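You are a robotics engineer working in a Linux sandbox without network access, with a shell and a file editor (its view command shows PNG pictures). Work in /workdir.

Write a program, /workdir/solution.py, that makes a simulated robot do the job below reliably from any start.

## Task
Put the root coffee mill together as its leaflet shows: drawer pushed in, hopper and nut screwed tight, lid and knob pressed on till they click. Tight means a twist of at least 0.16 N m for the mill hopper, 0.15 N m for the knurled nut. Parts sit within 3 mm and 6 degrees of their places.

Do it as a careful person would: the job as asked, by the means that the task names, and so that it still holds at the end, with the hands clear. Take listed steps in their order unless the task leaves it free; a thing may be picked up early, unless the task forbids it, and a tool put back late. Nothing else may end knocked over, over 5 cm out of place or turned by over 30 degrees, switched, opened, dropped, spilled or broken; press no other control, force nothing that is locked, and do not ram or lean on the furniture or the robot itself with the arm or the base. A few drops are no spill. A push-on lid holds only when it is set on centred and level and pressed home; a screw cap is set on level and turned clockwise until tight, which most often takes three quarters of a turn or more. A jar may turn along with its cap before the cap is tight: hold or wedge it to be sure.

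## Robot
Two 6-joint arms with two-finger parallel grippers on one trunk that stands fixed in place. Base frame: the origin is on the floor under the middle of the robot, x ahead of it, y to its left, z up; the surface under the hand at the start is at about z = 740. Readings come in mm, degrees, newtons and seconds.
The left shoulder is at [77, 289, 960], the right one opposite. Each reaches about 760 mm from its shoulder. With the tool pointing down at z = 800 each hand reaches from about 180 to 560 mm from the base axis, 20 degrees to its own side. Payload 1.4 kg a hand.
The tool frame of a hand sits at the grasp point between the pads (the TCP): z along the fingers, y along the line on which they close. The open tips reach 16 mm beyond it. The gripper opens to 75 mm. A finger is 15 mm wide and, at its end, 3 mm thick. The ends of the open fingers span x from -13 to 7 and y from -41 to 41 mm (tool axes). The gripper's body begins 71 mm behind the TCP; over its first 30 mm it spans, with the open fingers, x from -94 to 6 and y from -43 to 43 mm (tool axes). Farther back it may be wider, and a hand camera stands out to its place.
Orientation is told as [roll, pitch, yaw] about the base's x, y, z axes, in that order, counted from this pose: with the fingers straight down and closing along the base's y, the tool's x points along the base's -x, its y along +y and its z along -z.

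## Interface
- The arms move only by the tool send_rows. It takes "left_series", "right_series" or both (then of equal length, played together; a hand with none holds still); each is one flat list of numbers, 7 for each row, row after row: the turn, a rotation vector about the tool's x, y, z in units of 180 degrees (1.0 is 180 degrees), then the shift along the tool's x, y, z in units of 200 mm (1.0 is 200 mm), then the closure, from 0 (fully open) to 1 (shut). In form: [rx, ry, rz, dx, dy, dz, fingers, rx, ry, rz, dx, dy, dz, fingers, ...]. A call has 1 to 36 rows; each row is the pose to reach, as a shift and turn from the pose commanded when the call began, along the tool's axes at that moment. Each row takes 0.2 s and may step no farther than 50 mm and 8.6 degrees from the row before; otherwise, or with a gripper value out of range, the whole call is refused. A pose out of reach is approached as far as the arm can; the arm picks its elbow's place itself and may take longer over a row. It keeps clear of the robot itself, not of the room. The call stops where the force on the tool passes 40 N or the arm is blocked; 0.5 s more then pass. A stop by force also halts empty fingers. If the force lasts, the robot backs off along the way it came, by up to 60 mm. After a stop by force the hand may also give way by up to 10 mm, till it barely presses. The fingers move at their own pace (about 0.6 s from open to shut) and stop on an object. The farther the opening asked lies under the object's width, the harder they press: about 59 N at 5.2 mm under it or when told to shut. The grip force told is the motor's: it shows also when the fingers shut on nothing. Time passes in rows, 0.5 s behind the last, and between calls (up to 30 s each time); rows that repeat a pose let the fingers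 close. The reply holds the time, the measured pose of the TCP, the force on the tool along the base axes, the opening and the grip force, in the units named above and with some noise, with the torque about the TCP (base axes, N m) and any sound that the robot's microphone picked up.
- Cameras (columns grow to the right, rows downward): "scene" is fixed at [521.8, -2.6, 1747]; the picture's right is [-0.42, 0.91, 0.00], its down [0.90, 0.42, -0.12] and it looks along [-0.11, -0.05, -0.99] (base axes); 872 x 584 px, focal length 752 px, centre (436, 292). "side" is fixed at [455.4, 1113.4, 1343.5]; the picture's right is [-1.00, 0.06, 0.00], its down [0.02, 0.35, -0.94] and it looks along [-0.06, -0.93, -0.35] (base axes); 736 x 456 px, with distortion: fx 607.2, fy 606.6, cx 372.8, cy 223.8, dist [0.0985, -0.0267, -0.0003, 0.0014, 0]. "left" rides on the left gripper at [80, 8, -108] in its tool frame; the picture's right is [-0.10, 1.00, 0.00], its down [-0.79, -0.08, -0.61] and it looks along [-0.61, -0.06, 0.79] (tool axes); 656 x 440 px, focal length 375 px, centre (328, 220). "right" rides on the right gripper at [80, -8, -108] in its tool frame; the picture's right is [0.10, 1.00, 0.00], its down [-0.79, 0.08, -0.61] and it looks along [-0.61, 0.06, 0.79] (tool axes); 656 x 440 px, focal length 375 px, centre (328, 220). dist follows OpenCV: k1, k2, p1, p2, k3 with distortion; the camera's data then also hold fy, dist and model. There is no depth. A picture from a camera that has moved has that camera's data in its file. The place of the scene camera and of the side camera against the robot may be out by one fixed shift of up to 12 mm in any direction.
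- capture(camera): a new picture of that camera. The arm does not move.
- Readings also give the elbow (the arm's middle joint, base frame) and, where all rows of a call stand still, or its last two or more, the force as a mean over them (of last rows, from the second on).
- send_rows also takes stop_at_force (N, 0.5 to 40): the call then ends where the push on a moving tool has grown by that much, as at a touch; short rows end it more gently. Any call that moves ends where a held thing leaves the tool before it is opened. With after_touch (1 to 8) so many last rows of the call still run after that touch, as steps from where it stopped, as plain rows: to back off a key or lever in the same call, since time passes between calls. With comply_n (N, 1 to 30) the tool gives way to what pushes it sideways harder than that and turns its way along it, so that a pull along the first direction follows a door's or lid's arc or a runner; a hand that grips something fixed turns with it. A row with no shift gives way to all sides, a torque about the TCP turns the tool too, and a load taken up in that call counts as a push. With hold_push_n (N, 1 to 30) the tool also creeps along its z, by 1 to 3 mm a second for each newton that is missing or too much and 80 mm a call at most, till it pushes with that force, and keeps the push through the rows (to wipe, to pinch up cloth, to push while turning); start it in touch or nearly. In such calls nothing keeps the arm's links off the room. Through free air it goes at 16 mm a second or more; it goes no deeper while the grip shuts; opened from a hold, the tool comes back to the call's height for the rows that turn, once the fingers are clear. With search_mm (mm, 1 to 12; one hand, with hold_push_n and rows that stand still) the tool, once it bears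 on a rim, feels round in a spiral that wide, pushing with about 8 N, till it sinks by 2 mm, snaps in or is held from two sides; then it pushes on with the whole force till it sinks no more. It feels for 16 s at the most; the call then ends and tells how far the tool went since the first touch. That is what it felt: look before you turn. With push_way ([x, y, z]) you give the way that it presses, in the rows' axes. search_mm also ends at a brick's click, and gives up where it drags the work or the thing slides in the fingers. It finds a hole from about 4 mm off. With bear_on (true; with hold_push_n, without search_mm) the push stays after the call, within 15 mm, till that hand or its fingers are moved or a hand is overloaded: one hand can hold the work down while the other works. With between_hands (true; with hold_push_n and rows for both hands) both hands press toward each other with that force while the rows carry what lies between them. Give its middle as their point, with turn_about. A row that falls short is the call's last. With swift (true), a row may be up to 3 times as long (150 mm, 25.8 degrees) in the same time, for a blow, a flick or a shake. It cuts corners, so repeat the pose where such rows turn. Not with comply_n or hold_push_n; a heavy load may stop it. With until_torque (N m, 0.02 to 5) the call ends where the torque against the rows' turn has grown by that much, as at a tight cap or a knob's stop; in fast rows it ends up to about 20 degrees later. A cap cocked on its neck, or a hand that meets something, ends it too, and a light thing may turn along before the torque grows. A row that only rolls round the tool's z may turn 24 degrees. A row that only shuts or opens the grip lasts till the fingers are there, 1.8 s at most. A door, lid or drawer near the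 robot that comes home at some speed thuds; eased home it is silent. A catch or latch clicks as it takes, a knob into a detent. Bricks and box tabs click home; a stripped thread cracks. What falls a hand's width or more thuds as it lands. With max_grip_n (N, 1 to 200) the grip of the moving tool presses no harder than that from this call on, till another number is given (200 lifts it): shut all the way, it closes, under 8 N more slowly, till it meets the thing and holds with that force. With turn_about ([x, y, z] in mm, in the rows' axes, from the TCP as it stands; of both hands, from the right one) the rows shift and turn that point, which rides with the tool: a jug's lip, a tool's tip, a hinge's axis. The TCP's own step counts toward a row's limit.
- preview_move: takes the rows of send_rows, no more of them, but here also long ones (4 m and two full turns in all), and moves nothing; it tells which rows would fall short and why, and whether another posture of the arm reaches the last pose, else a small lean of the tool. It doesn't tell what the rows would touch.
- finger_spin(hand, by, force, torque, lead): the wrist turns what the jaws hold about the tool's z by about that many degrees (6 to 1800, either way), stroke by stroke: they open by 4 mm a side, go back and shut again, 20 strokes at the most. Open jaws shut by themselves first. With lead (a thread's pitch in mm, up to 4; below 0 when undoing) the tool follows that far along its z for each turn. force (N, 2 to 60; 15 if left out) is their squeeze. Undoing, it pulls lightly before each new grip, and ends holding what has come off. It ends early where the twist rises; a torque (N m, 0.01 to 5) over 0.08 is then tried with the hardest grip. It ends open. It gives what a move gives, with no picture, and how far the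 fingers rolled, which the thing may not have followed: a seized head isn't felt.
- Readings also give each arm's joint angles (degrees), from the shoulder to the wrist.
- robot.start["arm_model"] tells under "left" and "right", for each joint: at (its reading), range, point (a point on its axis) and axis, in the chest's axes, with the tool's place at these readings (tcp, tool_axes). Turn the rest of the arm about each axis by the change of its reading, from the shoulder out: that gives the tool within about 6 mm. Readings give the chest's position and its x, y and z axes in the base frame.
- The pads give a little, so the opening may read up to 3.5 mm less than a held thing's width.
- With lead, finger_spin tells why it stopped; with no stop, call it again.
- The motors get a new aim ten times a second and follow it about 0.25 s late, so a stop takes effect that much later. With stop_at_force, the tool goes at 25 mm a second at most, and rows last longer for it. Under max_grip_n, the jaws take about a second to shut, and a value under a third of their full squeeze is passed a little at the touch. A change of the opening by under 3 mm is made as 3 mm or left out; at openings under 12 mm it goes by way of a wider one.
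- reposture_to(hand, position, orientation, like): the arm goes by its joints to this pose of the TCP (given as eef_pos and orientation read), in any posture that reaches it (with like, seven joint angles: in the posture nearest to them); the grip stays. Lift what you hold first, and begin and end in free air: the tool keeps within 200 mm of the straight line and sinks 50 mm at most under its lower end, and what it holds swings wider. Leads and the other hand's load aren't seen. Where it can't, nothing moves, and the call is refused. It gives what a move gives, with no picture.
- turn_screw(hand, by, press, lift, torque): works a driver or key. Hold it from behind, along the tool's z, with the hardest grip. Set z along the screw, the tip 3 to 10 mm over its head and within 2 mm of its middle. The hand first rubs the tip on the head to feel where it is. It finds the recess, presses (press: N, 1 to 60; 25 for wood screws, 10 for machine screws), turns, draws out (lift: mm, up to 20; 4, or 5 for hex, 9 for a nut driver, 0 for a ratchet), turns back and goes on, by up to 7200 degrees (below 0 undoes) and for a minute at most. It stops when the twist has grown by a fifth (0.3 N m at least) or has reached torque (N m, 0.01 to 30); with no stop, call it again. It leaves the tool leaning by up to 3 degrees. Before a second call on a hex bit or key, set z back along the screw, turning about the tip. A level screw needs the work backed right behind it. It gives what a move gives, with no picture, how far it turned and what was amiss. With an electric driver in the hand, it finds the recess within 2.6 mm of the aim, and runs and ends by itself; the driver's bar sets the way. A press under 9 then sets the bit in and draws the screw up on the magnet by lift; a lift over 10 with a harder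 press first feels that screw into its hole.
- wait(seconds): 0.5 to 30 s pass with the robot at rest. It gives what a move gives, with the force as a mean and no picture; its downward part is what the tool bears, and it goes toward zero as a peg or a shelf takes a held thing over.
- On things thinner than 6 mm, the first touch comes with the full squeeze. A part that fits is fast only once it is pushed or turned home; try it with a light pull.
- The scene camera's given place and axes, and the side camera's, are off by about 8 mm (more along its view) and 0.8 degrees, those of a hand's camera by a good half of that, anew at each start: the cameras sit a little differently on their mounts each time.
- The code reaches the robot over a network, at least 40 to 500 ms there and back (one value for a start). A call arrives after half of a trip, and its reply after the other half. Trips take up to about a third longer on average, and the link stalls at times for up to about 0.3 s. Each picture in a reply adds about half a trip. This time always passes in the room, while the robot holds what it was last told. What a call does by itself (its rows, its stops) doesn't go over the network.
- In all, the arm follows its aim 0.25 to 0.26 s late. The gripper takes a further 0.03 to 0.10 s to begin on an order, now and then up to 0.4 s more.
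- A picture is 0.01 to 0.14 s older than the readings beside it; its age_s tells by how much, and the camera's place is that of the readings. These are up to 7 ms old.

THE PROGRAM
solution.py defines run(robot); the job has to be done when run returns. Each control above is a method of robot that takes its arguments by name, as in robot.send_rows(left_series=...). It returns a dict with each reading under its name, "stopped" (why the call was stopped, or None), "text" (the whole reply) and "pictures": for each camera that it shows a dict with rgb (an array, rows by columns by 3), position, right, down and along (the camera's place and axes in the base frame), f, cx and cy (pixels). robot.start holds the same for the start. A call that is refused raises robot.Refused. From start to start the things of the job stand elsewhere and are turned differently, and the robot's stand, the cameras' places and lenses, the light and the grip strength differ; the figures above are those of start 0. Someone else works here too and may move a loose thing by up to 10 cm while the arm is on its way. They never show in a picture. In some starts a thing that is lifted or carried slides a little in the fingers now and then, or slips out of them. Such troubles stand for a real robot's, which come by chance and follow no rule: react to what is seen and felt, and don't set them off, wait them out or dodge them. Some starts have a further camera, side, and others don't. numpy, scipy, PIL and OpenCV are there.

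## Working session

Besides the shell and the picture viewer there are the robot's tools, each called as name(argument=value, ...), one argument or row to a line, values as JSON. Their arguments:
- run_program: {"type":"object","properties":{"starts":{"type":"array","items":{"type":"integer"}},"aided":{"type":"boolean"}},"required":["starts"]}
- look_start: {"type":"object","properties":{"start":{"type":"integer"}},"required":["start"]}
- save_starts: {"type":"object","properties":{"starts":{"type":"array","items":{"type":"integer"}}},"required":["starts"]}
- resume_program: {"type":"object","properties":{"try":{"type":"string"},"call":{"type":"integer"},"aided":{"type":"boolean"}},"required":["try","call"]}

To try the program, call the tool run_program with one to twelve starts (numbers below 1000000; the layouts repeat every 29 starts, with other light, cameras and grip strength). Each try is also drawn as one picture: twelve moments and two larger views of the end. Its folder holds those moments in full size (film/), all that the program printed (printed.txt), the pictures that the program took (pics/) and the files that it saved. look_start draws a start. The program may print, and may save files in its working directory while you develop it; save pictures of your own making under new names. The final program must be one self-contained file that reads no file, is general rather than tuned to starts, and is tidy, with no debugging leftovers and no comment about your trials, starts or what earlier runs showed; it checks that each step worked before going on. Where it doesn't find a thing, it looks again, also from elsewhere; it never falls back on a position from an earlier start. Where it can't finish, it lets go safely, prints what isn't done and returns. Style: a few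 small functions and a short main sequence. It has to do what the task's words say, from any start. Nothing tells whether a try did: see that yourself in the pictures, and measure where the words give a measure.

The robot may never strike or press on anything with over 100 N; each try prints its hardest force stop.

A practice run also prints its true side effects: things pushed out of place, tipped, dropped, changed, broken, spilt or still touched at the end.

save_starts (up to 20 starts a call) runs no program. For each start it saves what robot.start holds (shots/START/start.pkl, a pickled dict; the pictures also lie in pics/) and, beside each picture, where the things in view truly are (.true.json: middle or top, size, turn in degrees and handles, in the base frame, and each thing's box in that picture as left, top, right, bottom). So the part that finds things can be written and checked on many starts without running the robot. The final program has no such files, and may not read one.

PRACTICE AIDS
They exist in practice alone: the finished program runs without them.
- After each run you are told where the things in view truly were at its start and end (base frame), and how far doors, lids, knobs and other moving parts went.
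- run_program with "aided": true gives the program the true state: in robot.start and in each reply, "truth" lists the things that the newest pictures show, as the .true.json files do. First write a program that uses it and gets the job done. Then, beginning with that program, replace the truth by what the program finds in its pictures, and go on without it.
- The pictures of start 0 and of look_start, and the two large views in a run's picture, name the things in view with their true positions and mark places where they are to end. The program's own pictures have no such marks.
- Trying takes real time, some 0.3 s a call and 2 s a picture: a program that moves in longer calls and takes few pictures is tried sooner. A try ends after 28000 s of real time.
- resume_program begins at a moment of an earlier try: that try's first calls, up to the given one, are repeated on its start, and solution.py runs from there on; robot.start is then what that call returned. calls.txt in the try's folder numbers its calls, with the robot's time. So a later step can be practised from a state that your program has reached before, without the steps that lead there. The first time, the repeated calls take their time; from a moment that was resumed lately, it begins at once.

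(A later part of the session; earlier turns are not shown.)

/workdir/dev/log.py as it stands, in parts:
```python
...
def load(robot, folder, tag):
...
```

```bash
cd /workdir && cat > /tmp/q1.py <<'E'
import sys; sys.path.insert(0,'/workdir/dev'); import rd, numpy as np
for run,side,ns in (('025_start29','left',range(41,49)),('025_start3','right',range(44,52))):
  L=rd.load('/workdir/runs/'+run,False)
  for n in ns:
    name,kw,o=L[n]
    if name=='capture': continue
    r=np.array(kw.get('left_series',kw.get('right_series'))).reshape(-1,7)
    print(n,len(r),o['t'],o[side+'_eef_pos'],o[side+'_orientation'],o[side+'_finger_gap'],o[side+'_grip_force'],o['stopped'],o.get('heard'))
    if o['stopped']: print(r[:9]*[180,180,180,200,200,200,1])
E
python3 /tmp/q1.py; python3 dev/ov.py 025_start29 45 49 51 54 -k2
```

```text
41 17 145.6 [432.8, 143.3, 763.7] [-2.5, -29.9, -54.5] 72.0 0.0 None None
43 2 147.9 [432.6, 142.9, 763.7] [-2.5, -29.9, -54.5] 57.2 59.2 None None
44 17 152.0 [431.3, 143.8, 787.8] [-2.6, -29.4, -54.6] 57.0 58.9 None None
46 20 155.7 [389.7, -4.3, 800.9] [-2.4, -28.9, -48.0] 0.0 45.5 stopped in row 7 (left hand): the held thing left the tool; the commanded pose is now the measured one None
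[[   0.07    0.19    0.01   -5.19   -0.66  -10.21    1.  ]
 [  -0.32    0.6    -0.63  -18.98  -10.38  -10.88    1.  ]
 [  -1.3     1.23   -2.09  -40.39  -33.85    3.12    1.  ]
 [  -2.31    1.41   -3.53  -60.19  -59.29   15.99    1.  ]
 [  -3.28    1.19   -4.97  -78.29  -86.48   27.7     1.  ]
 [  -4.17    0.64   -6.43  -94.62 -115.22   38.22    1.  ]
 [  -4.23    0.58   -6.55  -85.77 -116.97   56.48    1.  ]
 [  -5.16    2.38   -6.41  -72.45 -109.93   72.64    1.  ]
 [  -5.14    2.33   -6.42  -72.67 -110.12   72.47    1.  ]]
47 2 157.0 [389.6, -4.2, 800.9] [-2.4, -28.9, -48.0] 14.1 0.1 None None
48 17 161.1 [388.3, -2.7, 828.4] [-2.4, -28.4, -48.0] 14.1 0.1 None None
44 16 163.0 [405.9, -52.4, 759.0] [3.1, -2.8, 27.4] 39.0 0.0 None None
46 2 164.9 [405.5, -52.5, 759.0] [3.1, -2.8, 27.5] 23.4 56.2 None None
47 17 169.0 [407.2, -52.0, 784.3] [2.9, -2.9, 27.4] 23.4 55.9 None None
49 31 171.5 [425.7, -89.6, 860.2] [2.8, -3.0, 22.0] 0.0 42.8 stopped in row 7 (right hand): the held thing left the tool; the commanded pose is now the measured one None
[[   0.03   -0.05    0.01   -1.05    0.44   -9.96    1.  ]
 [   0.04   -0.08    0.01   -2.32    1.44  -29.96    1.  ]
 [   0.04   -0.08    0.01   -3.84    3.04  -59.96    1.  ]
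 [   0.11   -0.15    1.21   -4.8    -5.66  -80.86    1.  ]
 [   0.33   -0.36    4.95   -3.47  -35.67  -82.86    1.  ]
 [   0.54   -0.56    8.71    0.1   -65.49  -84.93    1.  ]
 [   0.76   -0.78   12.51    5.93  -94.95  -87.05    1.  ]
 [   0.98   -0.99   16.35   13.98 -123.88  -89.21    1.  ]
 [   1.2    -1.2    20.22   24.25 -152.09  -91.4     1.  ]]
50 2 172.8 [424.8, -86.6, 861.0] [2.8, -3.2, 22.4] 14.1 0.0 None None
51 17 176.8 [425.0, -84.6, 889.4] [2.8, -3.1, 22.6] 14.1 0.0 None NoneTraceback (most recent call last):
  File "/workdir/dev/ov.py", line 18, in <module>
    im=cv2.imdecode(np.frombuffer(list(L[n][2]['pictures'].values())[0]['rgb'],np.uint8),1); h,w=im.shape[:2]
                                  ~~~~~~~~~~~~~~~~~~~~~~~~~~~~~~~~~~^^^
IndexError: list index out of range
```

View /tmp/a.png

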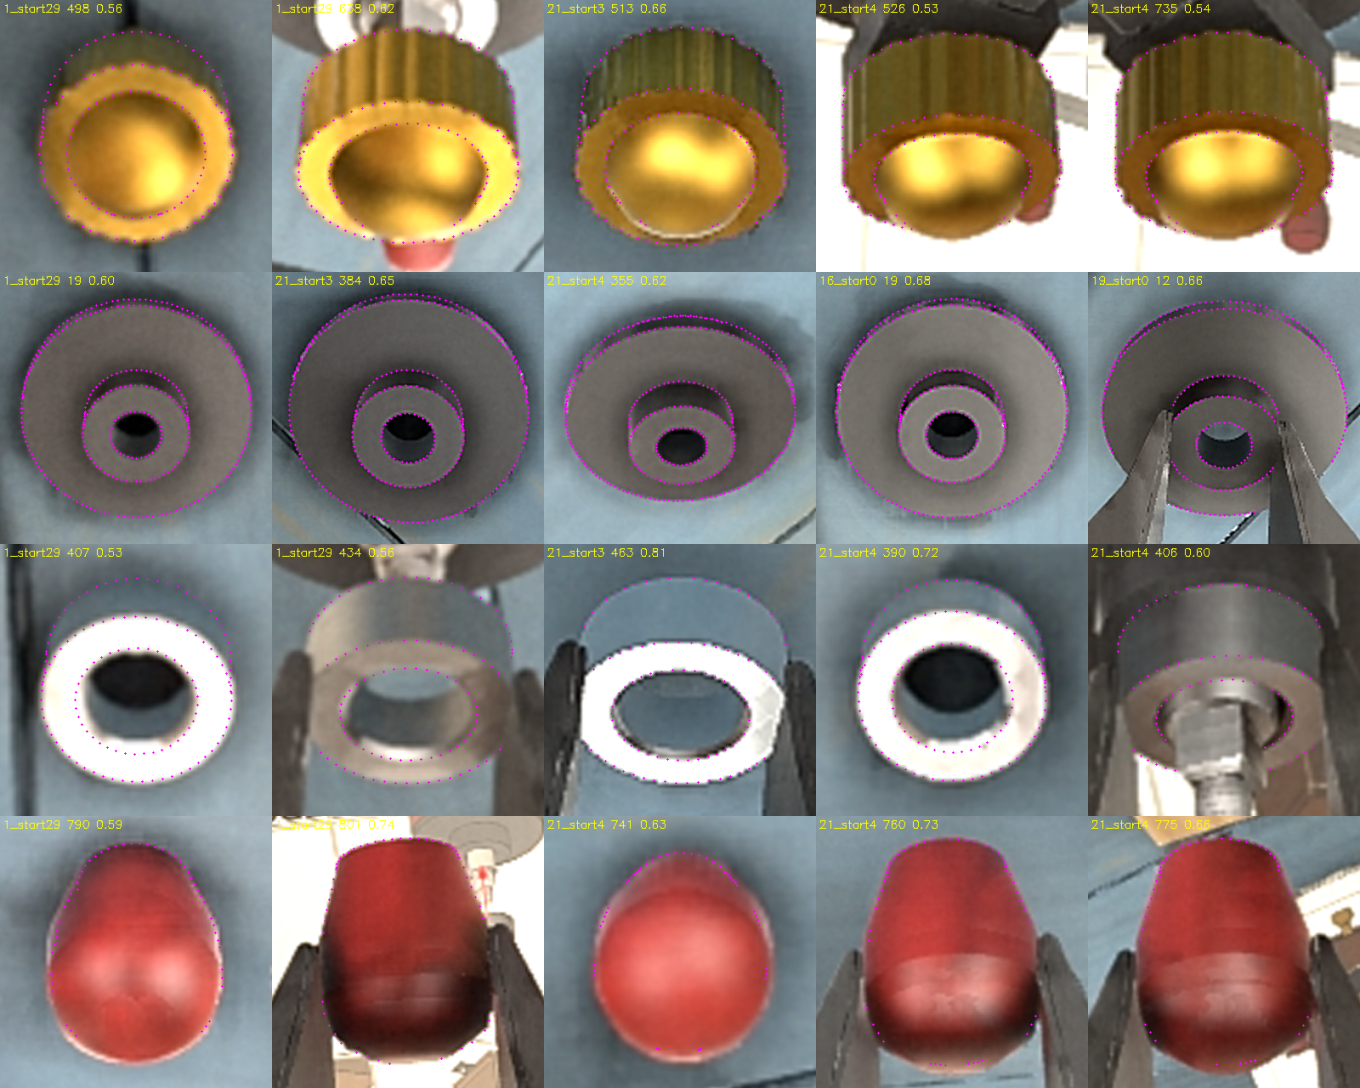

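```bash
cd /workdir && python3 dev/ov.py 025_start29 45 50:55 -k2 && cp /tmp/a.png /tmp/b.png; python3 dev/ov.py 025_start3 48 52:58 -k2; sed -n '/^\[48\]/,/^\[57\]/p' runs/025_start3/dbg.txt | cut -c1-150
```

```text
[48]   fit nut s=0.52 n=113 d=[-0.5  0.   0.7  0.   0.  -0. ]
[48] t=169 put_down
[49] EVENT {'stopped': 'stopped in row 7 (right hand): the held thing left the tool; the commanded pose is now the measured one'}
[49] TROUBLE the right arm was stopped: stopped in row 7 (right hand): the held thing left the tool; the commanded pose is now the measured one
[49] t=172 recover
[51]   follow r 6 miss [ 1.2  1.6 -1.6] 
[51] t=177 survey
[53]   follow r 103 miss [-3.5  2.6 -0.9] 
[54] CARRY nut right [0. 0.] 45 4.6 0 [276.7 -90.7 740. ]
[56]   follow r 109 miss [ 1.6 -4.6 -5.3] 
[57]   fit mill s=0.55 n=807 d=[-1.5  2.3 -0.5  0.2  0.   0.3]
```

View /tmp/b.png

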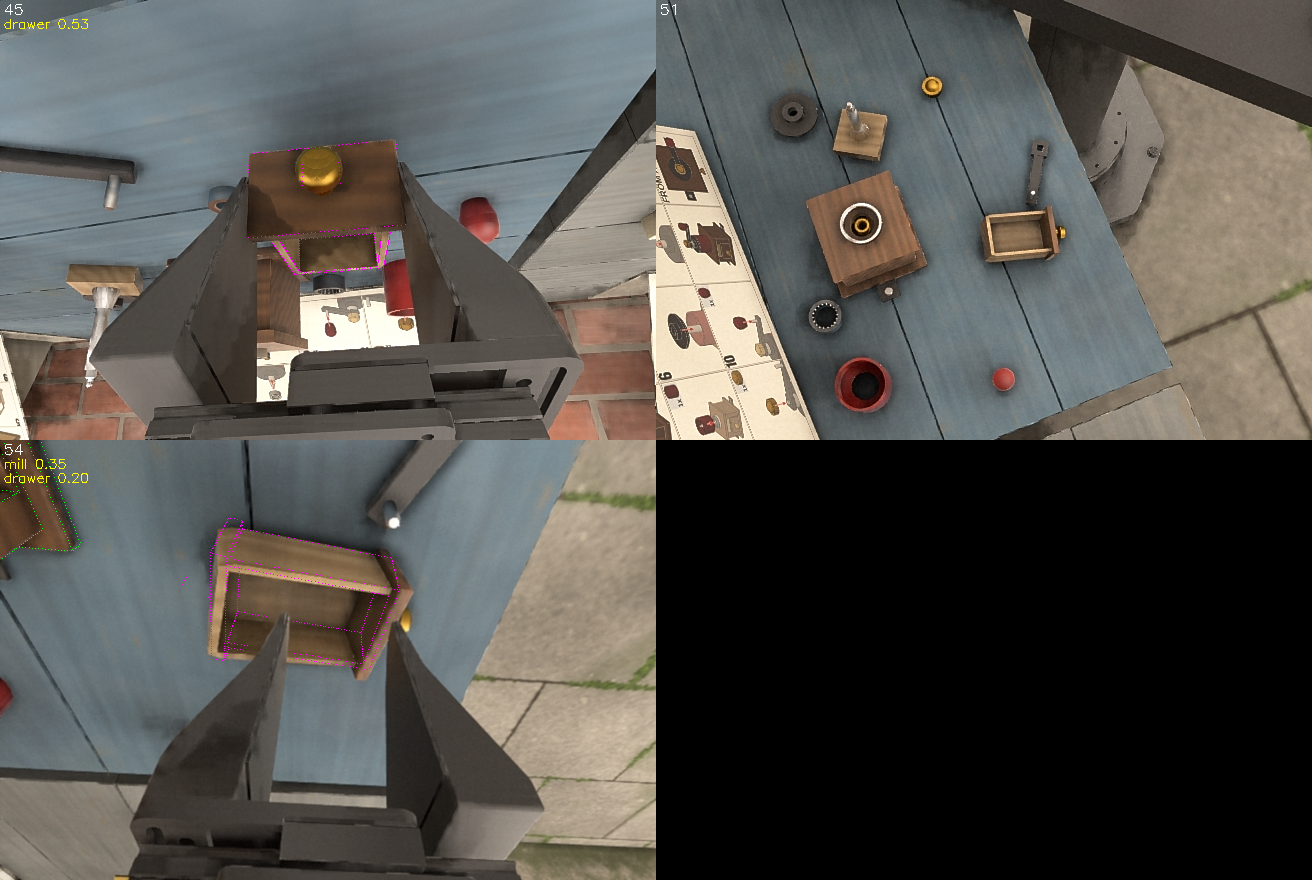

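View /tmp/a.png

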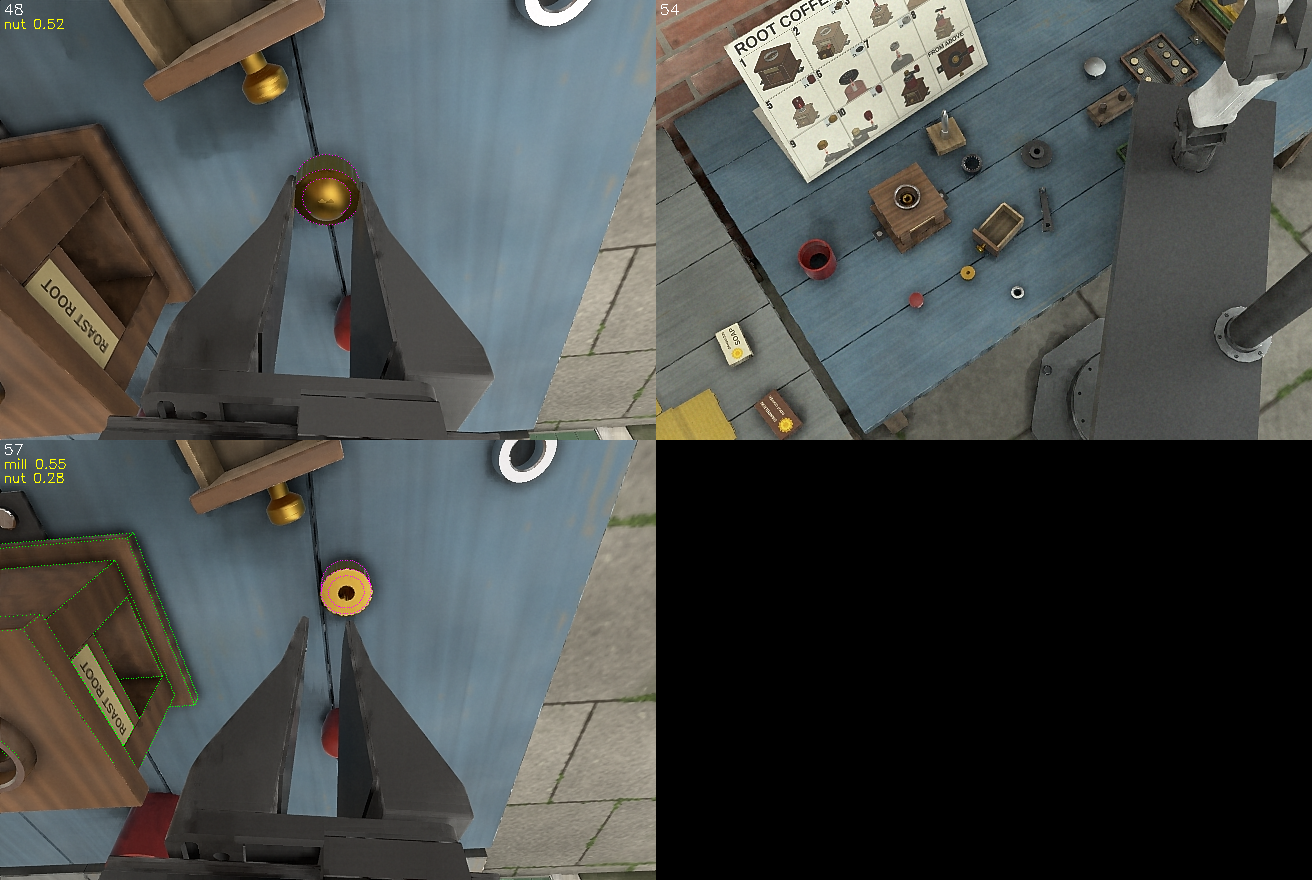

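```bash
cd /workdir && grep -l "search_mm" runs/*/solution.py | tr '\n' ' '; sed -n '/^\[69\] t=216 STEP/,/^\[85\]/p' runs/025_start1/dbg.txt | cut -c1-150;  python3 dev/ov.py 025_start1 70:83 -k2 -g; cp /tmp/a.png /tmp/b.png; python3 dev/ov.py 025_start4 101 107 120 128 -k4 -z3 -w330 -c335,190 -n
```

```text
runs/011_start0/solution.py [69] t=216 STEP set_on spindle
[69] CARRY spindle right [30.  0.] 30 3.1 0 [523.9  24.7 804.2]
[71]   follow l 108 miss [-0.4 -0.4  3. ] 
[73]   follow r 92 miss [-2.7 -1.  -9.9] 
[74]   fit mill s=0.50 n=444 d=[ 0.8 -6.1 -3.8 -1.6  0.2 -0.4]
[74]   fit other s=0.19 n=515 d=[ 4.   1.3 -0.1  0.1 -0.   0.3]
[74] TROUBLE the spindle is not where it was
[74] t=237 recover
[76]   follow r 11 miss [10.7  0.2 12.3] 
[76] t=243 survey
[78]   follow r 92 miss [-5.   0.4  1. ] 
[79] CARRY spindle right [30.  0.] 30 3.0 0 [523.9  24.7 804.2]
[81]   follow r 92 miss [ -4.2  -0.8 -11.6] 
[82]   fit mill s=0.49 n=367 d=[-0.4 -0.3 -1.1 -0.4  0.1 -0.1]
[82]   fit other s=0.20 n=493 d=[ 3.7  1.5  0.3  0.3 -0.1  4.7]
[82] TROUBLE the spindle is not where it was
[82] t=265 recover
[84] EVENT {'stopped': 'stopped in row 17 (right hand): the force on the tool passed its limit at 40 N (the readings are from after th', 'stops so far
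[84] TROUBLE the right arm was stopped: stopped in row 17 (right hand): the force on the tool passed its limit at 40 N (the readings are from after th
[84] t=272 recover
[85] EVENT {'stops so far': '1, the hardest at 40 N'}
```

View /tmp/b.png

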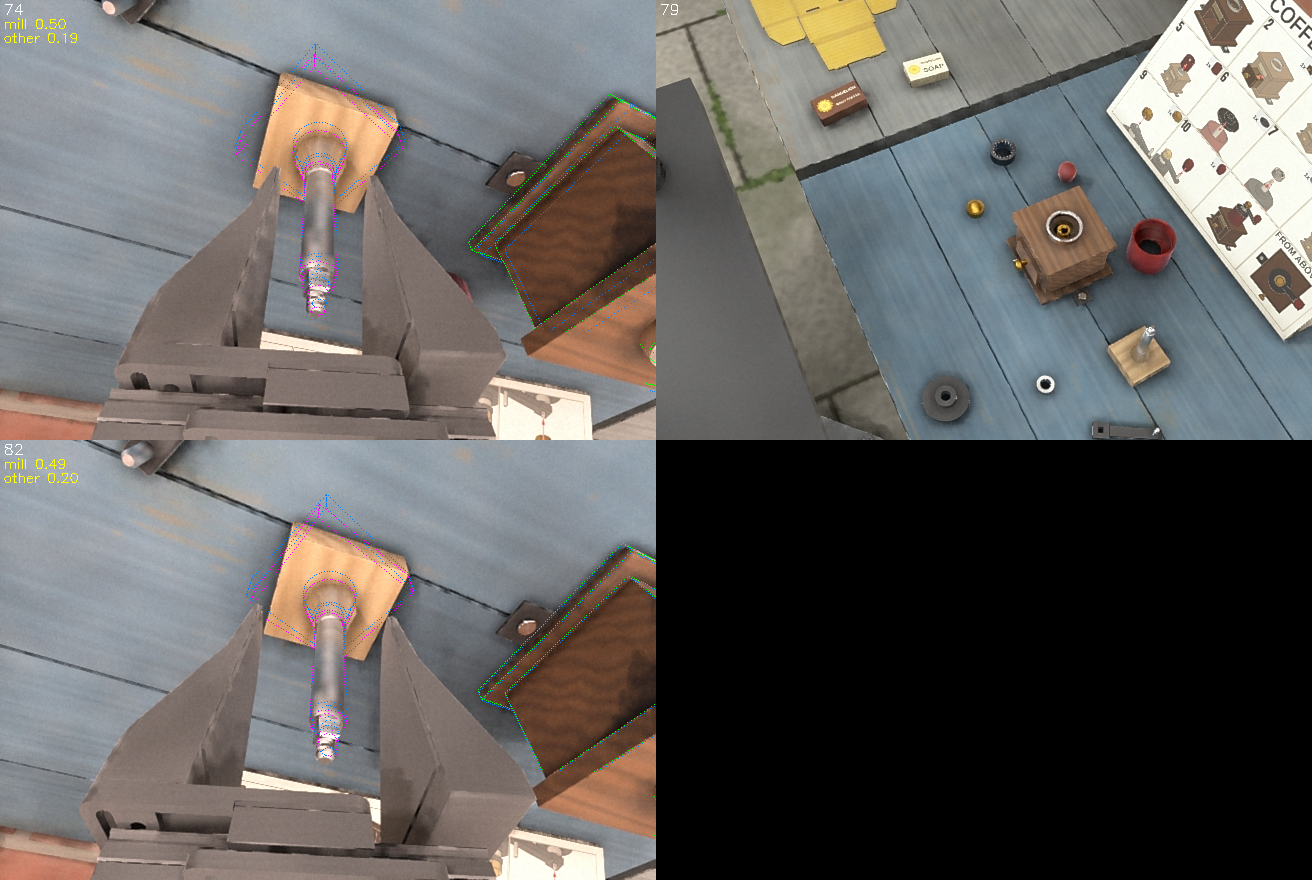

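View /tmp/a.png

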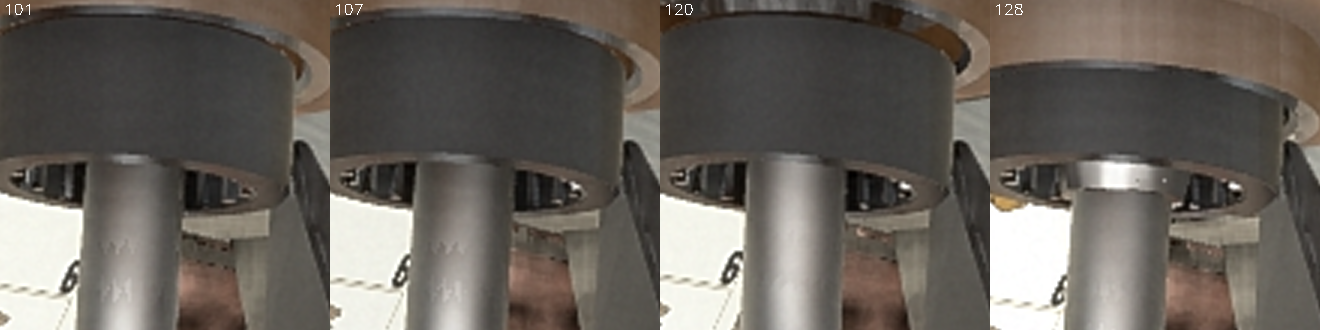

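```bash
cd /workdir && grep -n -B6 -A8 "search_mm" runs/011_start0/solution.py | tail -40; cut -c1-330 runs/011_start0/printed.txt | tail -25; cat > /tmp/q1.py <<'E'
import sys; sys.path.insert(0,'/workdir/dev'); import rd, numpy as np
L=rd.load('/workdir/runs/025_start1',False)
for n in range(80,86):
    name,kw,o=L[n]; side='right'
    if name=='capture': continue
    r=np.array(kw.get('left_series',kw.get('right_series'))).reshape(-1,7)
    print(n,len(r),o['t'],o[side+'_eef_pos'],o[side+'_orientation'],o[side+'_joint angles'],o[side+'_contact_force'],o['text'][o['text'].index('chest axes')+65:]); print('   ',r[-1]*[180,180,180,200,200,200,1])
E
python3 /tmp/q1.py
```

```text
1172-    for n,d in b.distances(lane).items():
1173-        if n in b.loose and n!='drawer' and d.min()<8: set_aside(h,n,lane)
1174-    goal=fetch(h,'drawer'); arm=h.arm; out=b.mill[:3,0]
1175-    h.line_up(shift(*60*out)@shift(z=0.5)@goal,(0.5,0.6,0.8,0.7)); where(h)
1176-    arm.move(shift(*50*out)@shift(z=0.5)@goal@inv(h.in_hand),speed=5); seen(h)
1177-    h.line_up(shift(*50*out)@shift(z=0.5)@goal,(0.5,0.6,0.8,0.7)); where(h)
1178:    arm.press(-out,8,rows=6,search_mm=4); dbg(arm.reply['text'][:300]); seen(h)
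1179-    h.release(); arm.move(shift(*20*out)@shift(z=30)@arm.pose); arm.look()
1180-
1181-
1182-import pickle as _pk, time as _time, os as _os
1183-np.set_printoptions(precision=1, suppress=True, linewidth=170)
1184-_DBG = open('dbg.txt', 'w'); _N = [0]; _ROBOT = []
1185-def dbg(*a):
1186-    print(f'[{_ROBOT[0].n}]', *a, file=_DBG, flush=True)
80 36 263.3 [544.6, -151.1, 820.9] [-1.8, -7.8, 15.4] [17.6, 68.8, 0.0, 32.8, 70.7, 92.1, 2.1] [8.3, 3.7, 0.1] 
    [-14.54   1.33 -89.29 287.   506.63 177.68   0.35]
81 6 265.1 [539.0, -151.1, 809.5] [-1.6, -6.5, 15.6] [17.7, 68.8, 0.0, 35.4, 69.3, 91.9, 2.1] [-5.4, -1.2, -1.5] 
    [-0.84  0.95  0.18  2.88  6.26  3.79  0.35]
83 2 267.4 [539.6, -150.1, 812.9] [-1.7, -6.6, 15.6] [17.8, 68.9, 0.0, 34.5, 70.0, 91.9, 2.2] [4.0, 1.3, 0.1] 
    [-0.   -0.    0.    0.    0.    0.    0.17]
84 18 271.7 [542.4, -149.6, 815.2] [-1.7, -6.0, 15.5] [17.7, 73.6, 0.0, 24.7, 75.8, 91.9, 2.2] [1.4, 0.1, -3.0] tops so far: 1, the hardest at 40 N
stopped in row 17 (right hand): the force on the tool passed its limit at 40 N (the readings are from after the stop); the commanded pose is now the measured one
    [ -0.01  -0.17   0.02  -4.43  -0.13 -33.12   0.17]
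85 2 272.7 [542.8, -149.7, 820.0] [-1.6, -6.8, 15.5] [17.7, 70.9, 0.0, 29.0, 73.4, 91.9, 2.2] [12.4, 4.5, -0.1] tops so far: 1, the hardest at 40 N
    [-0.  0.  0.  0.  0.  0.  0.]
```

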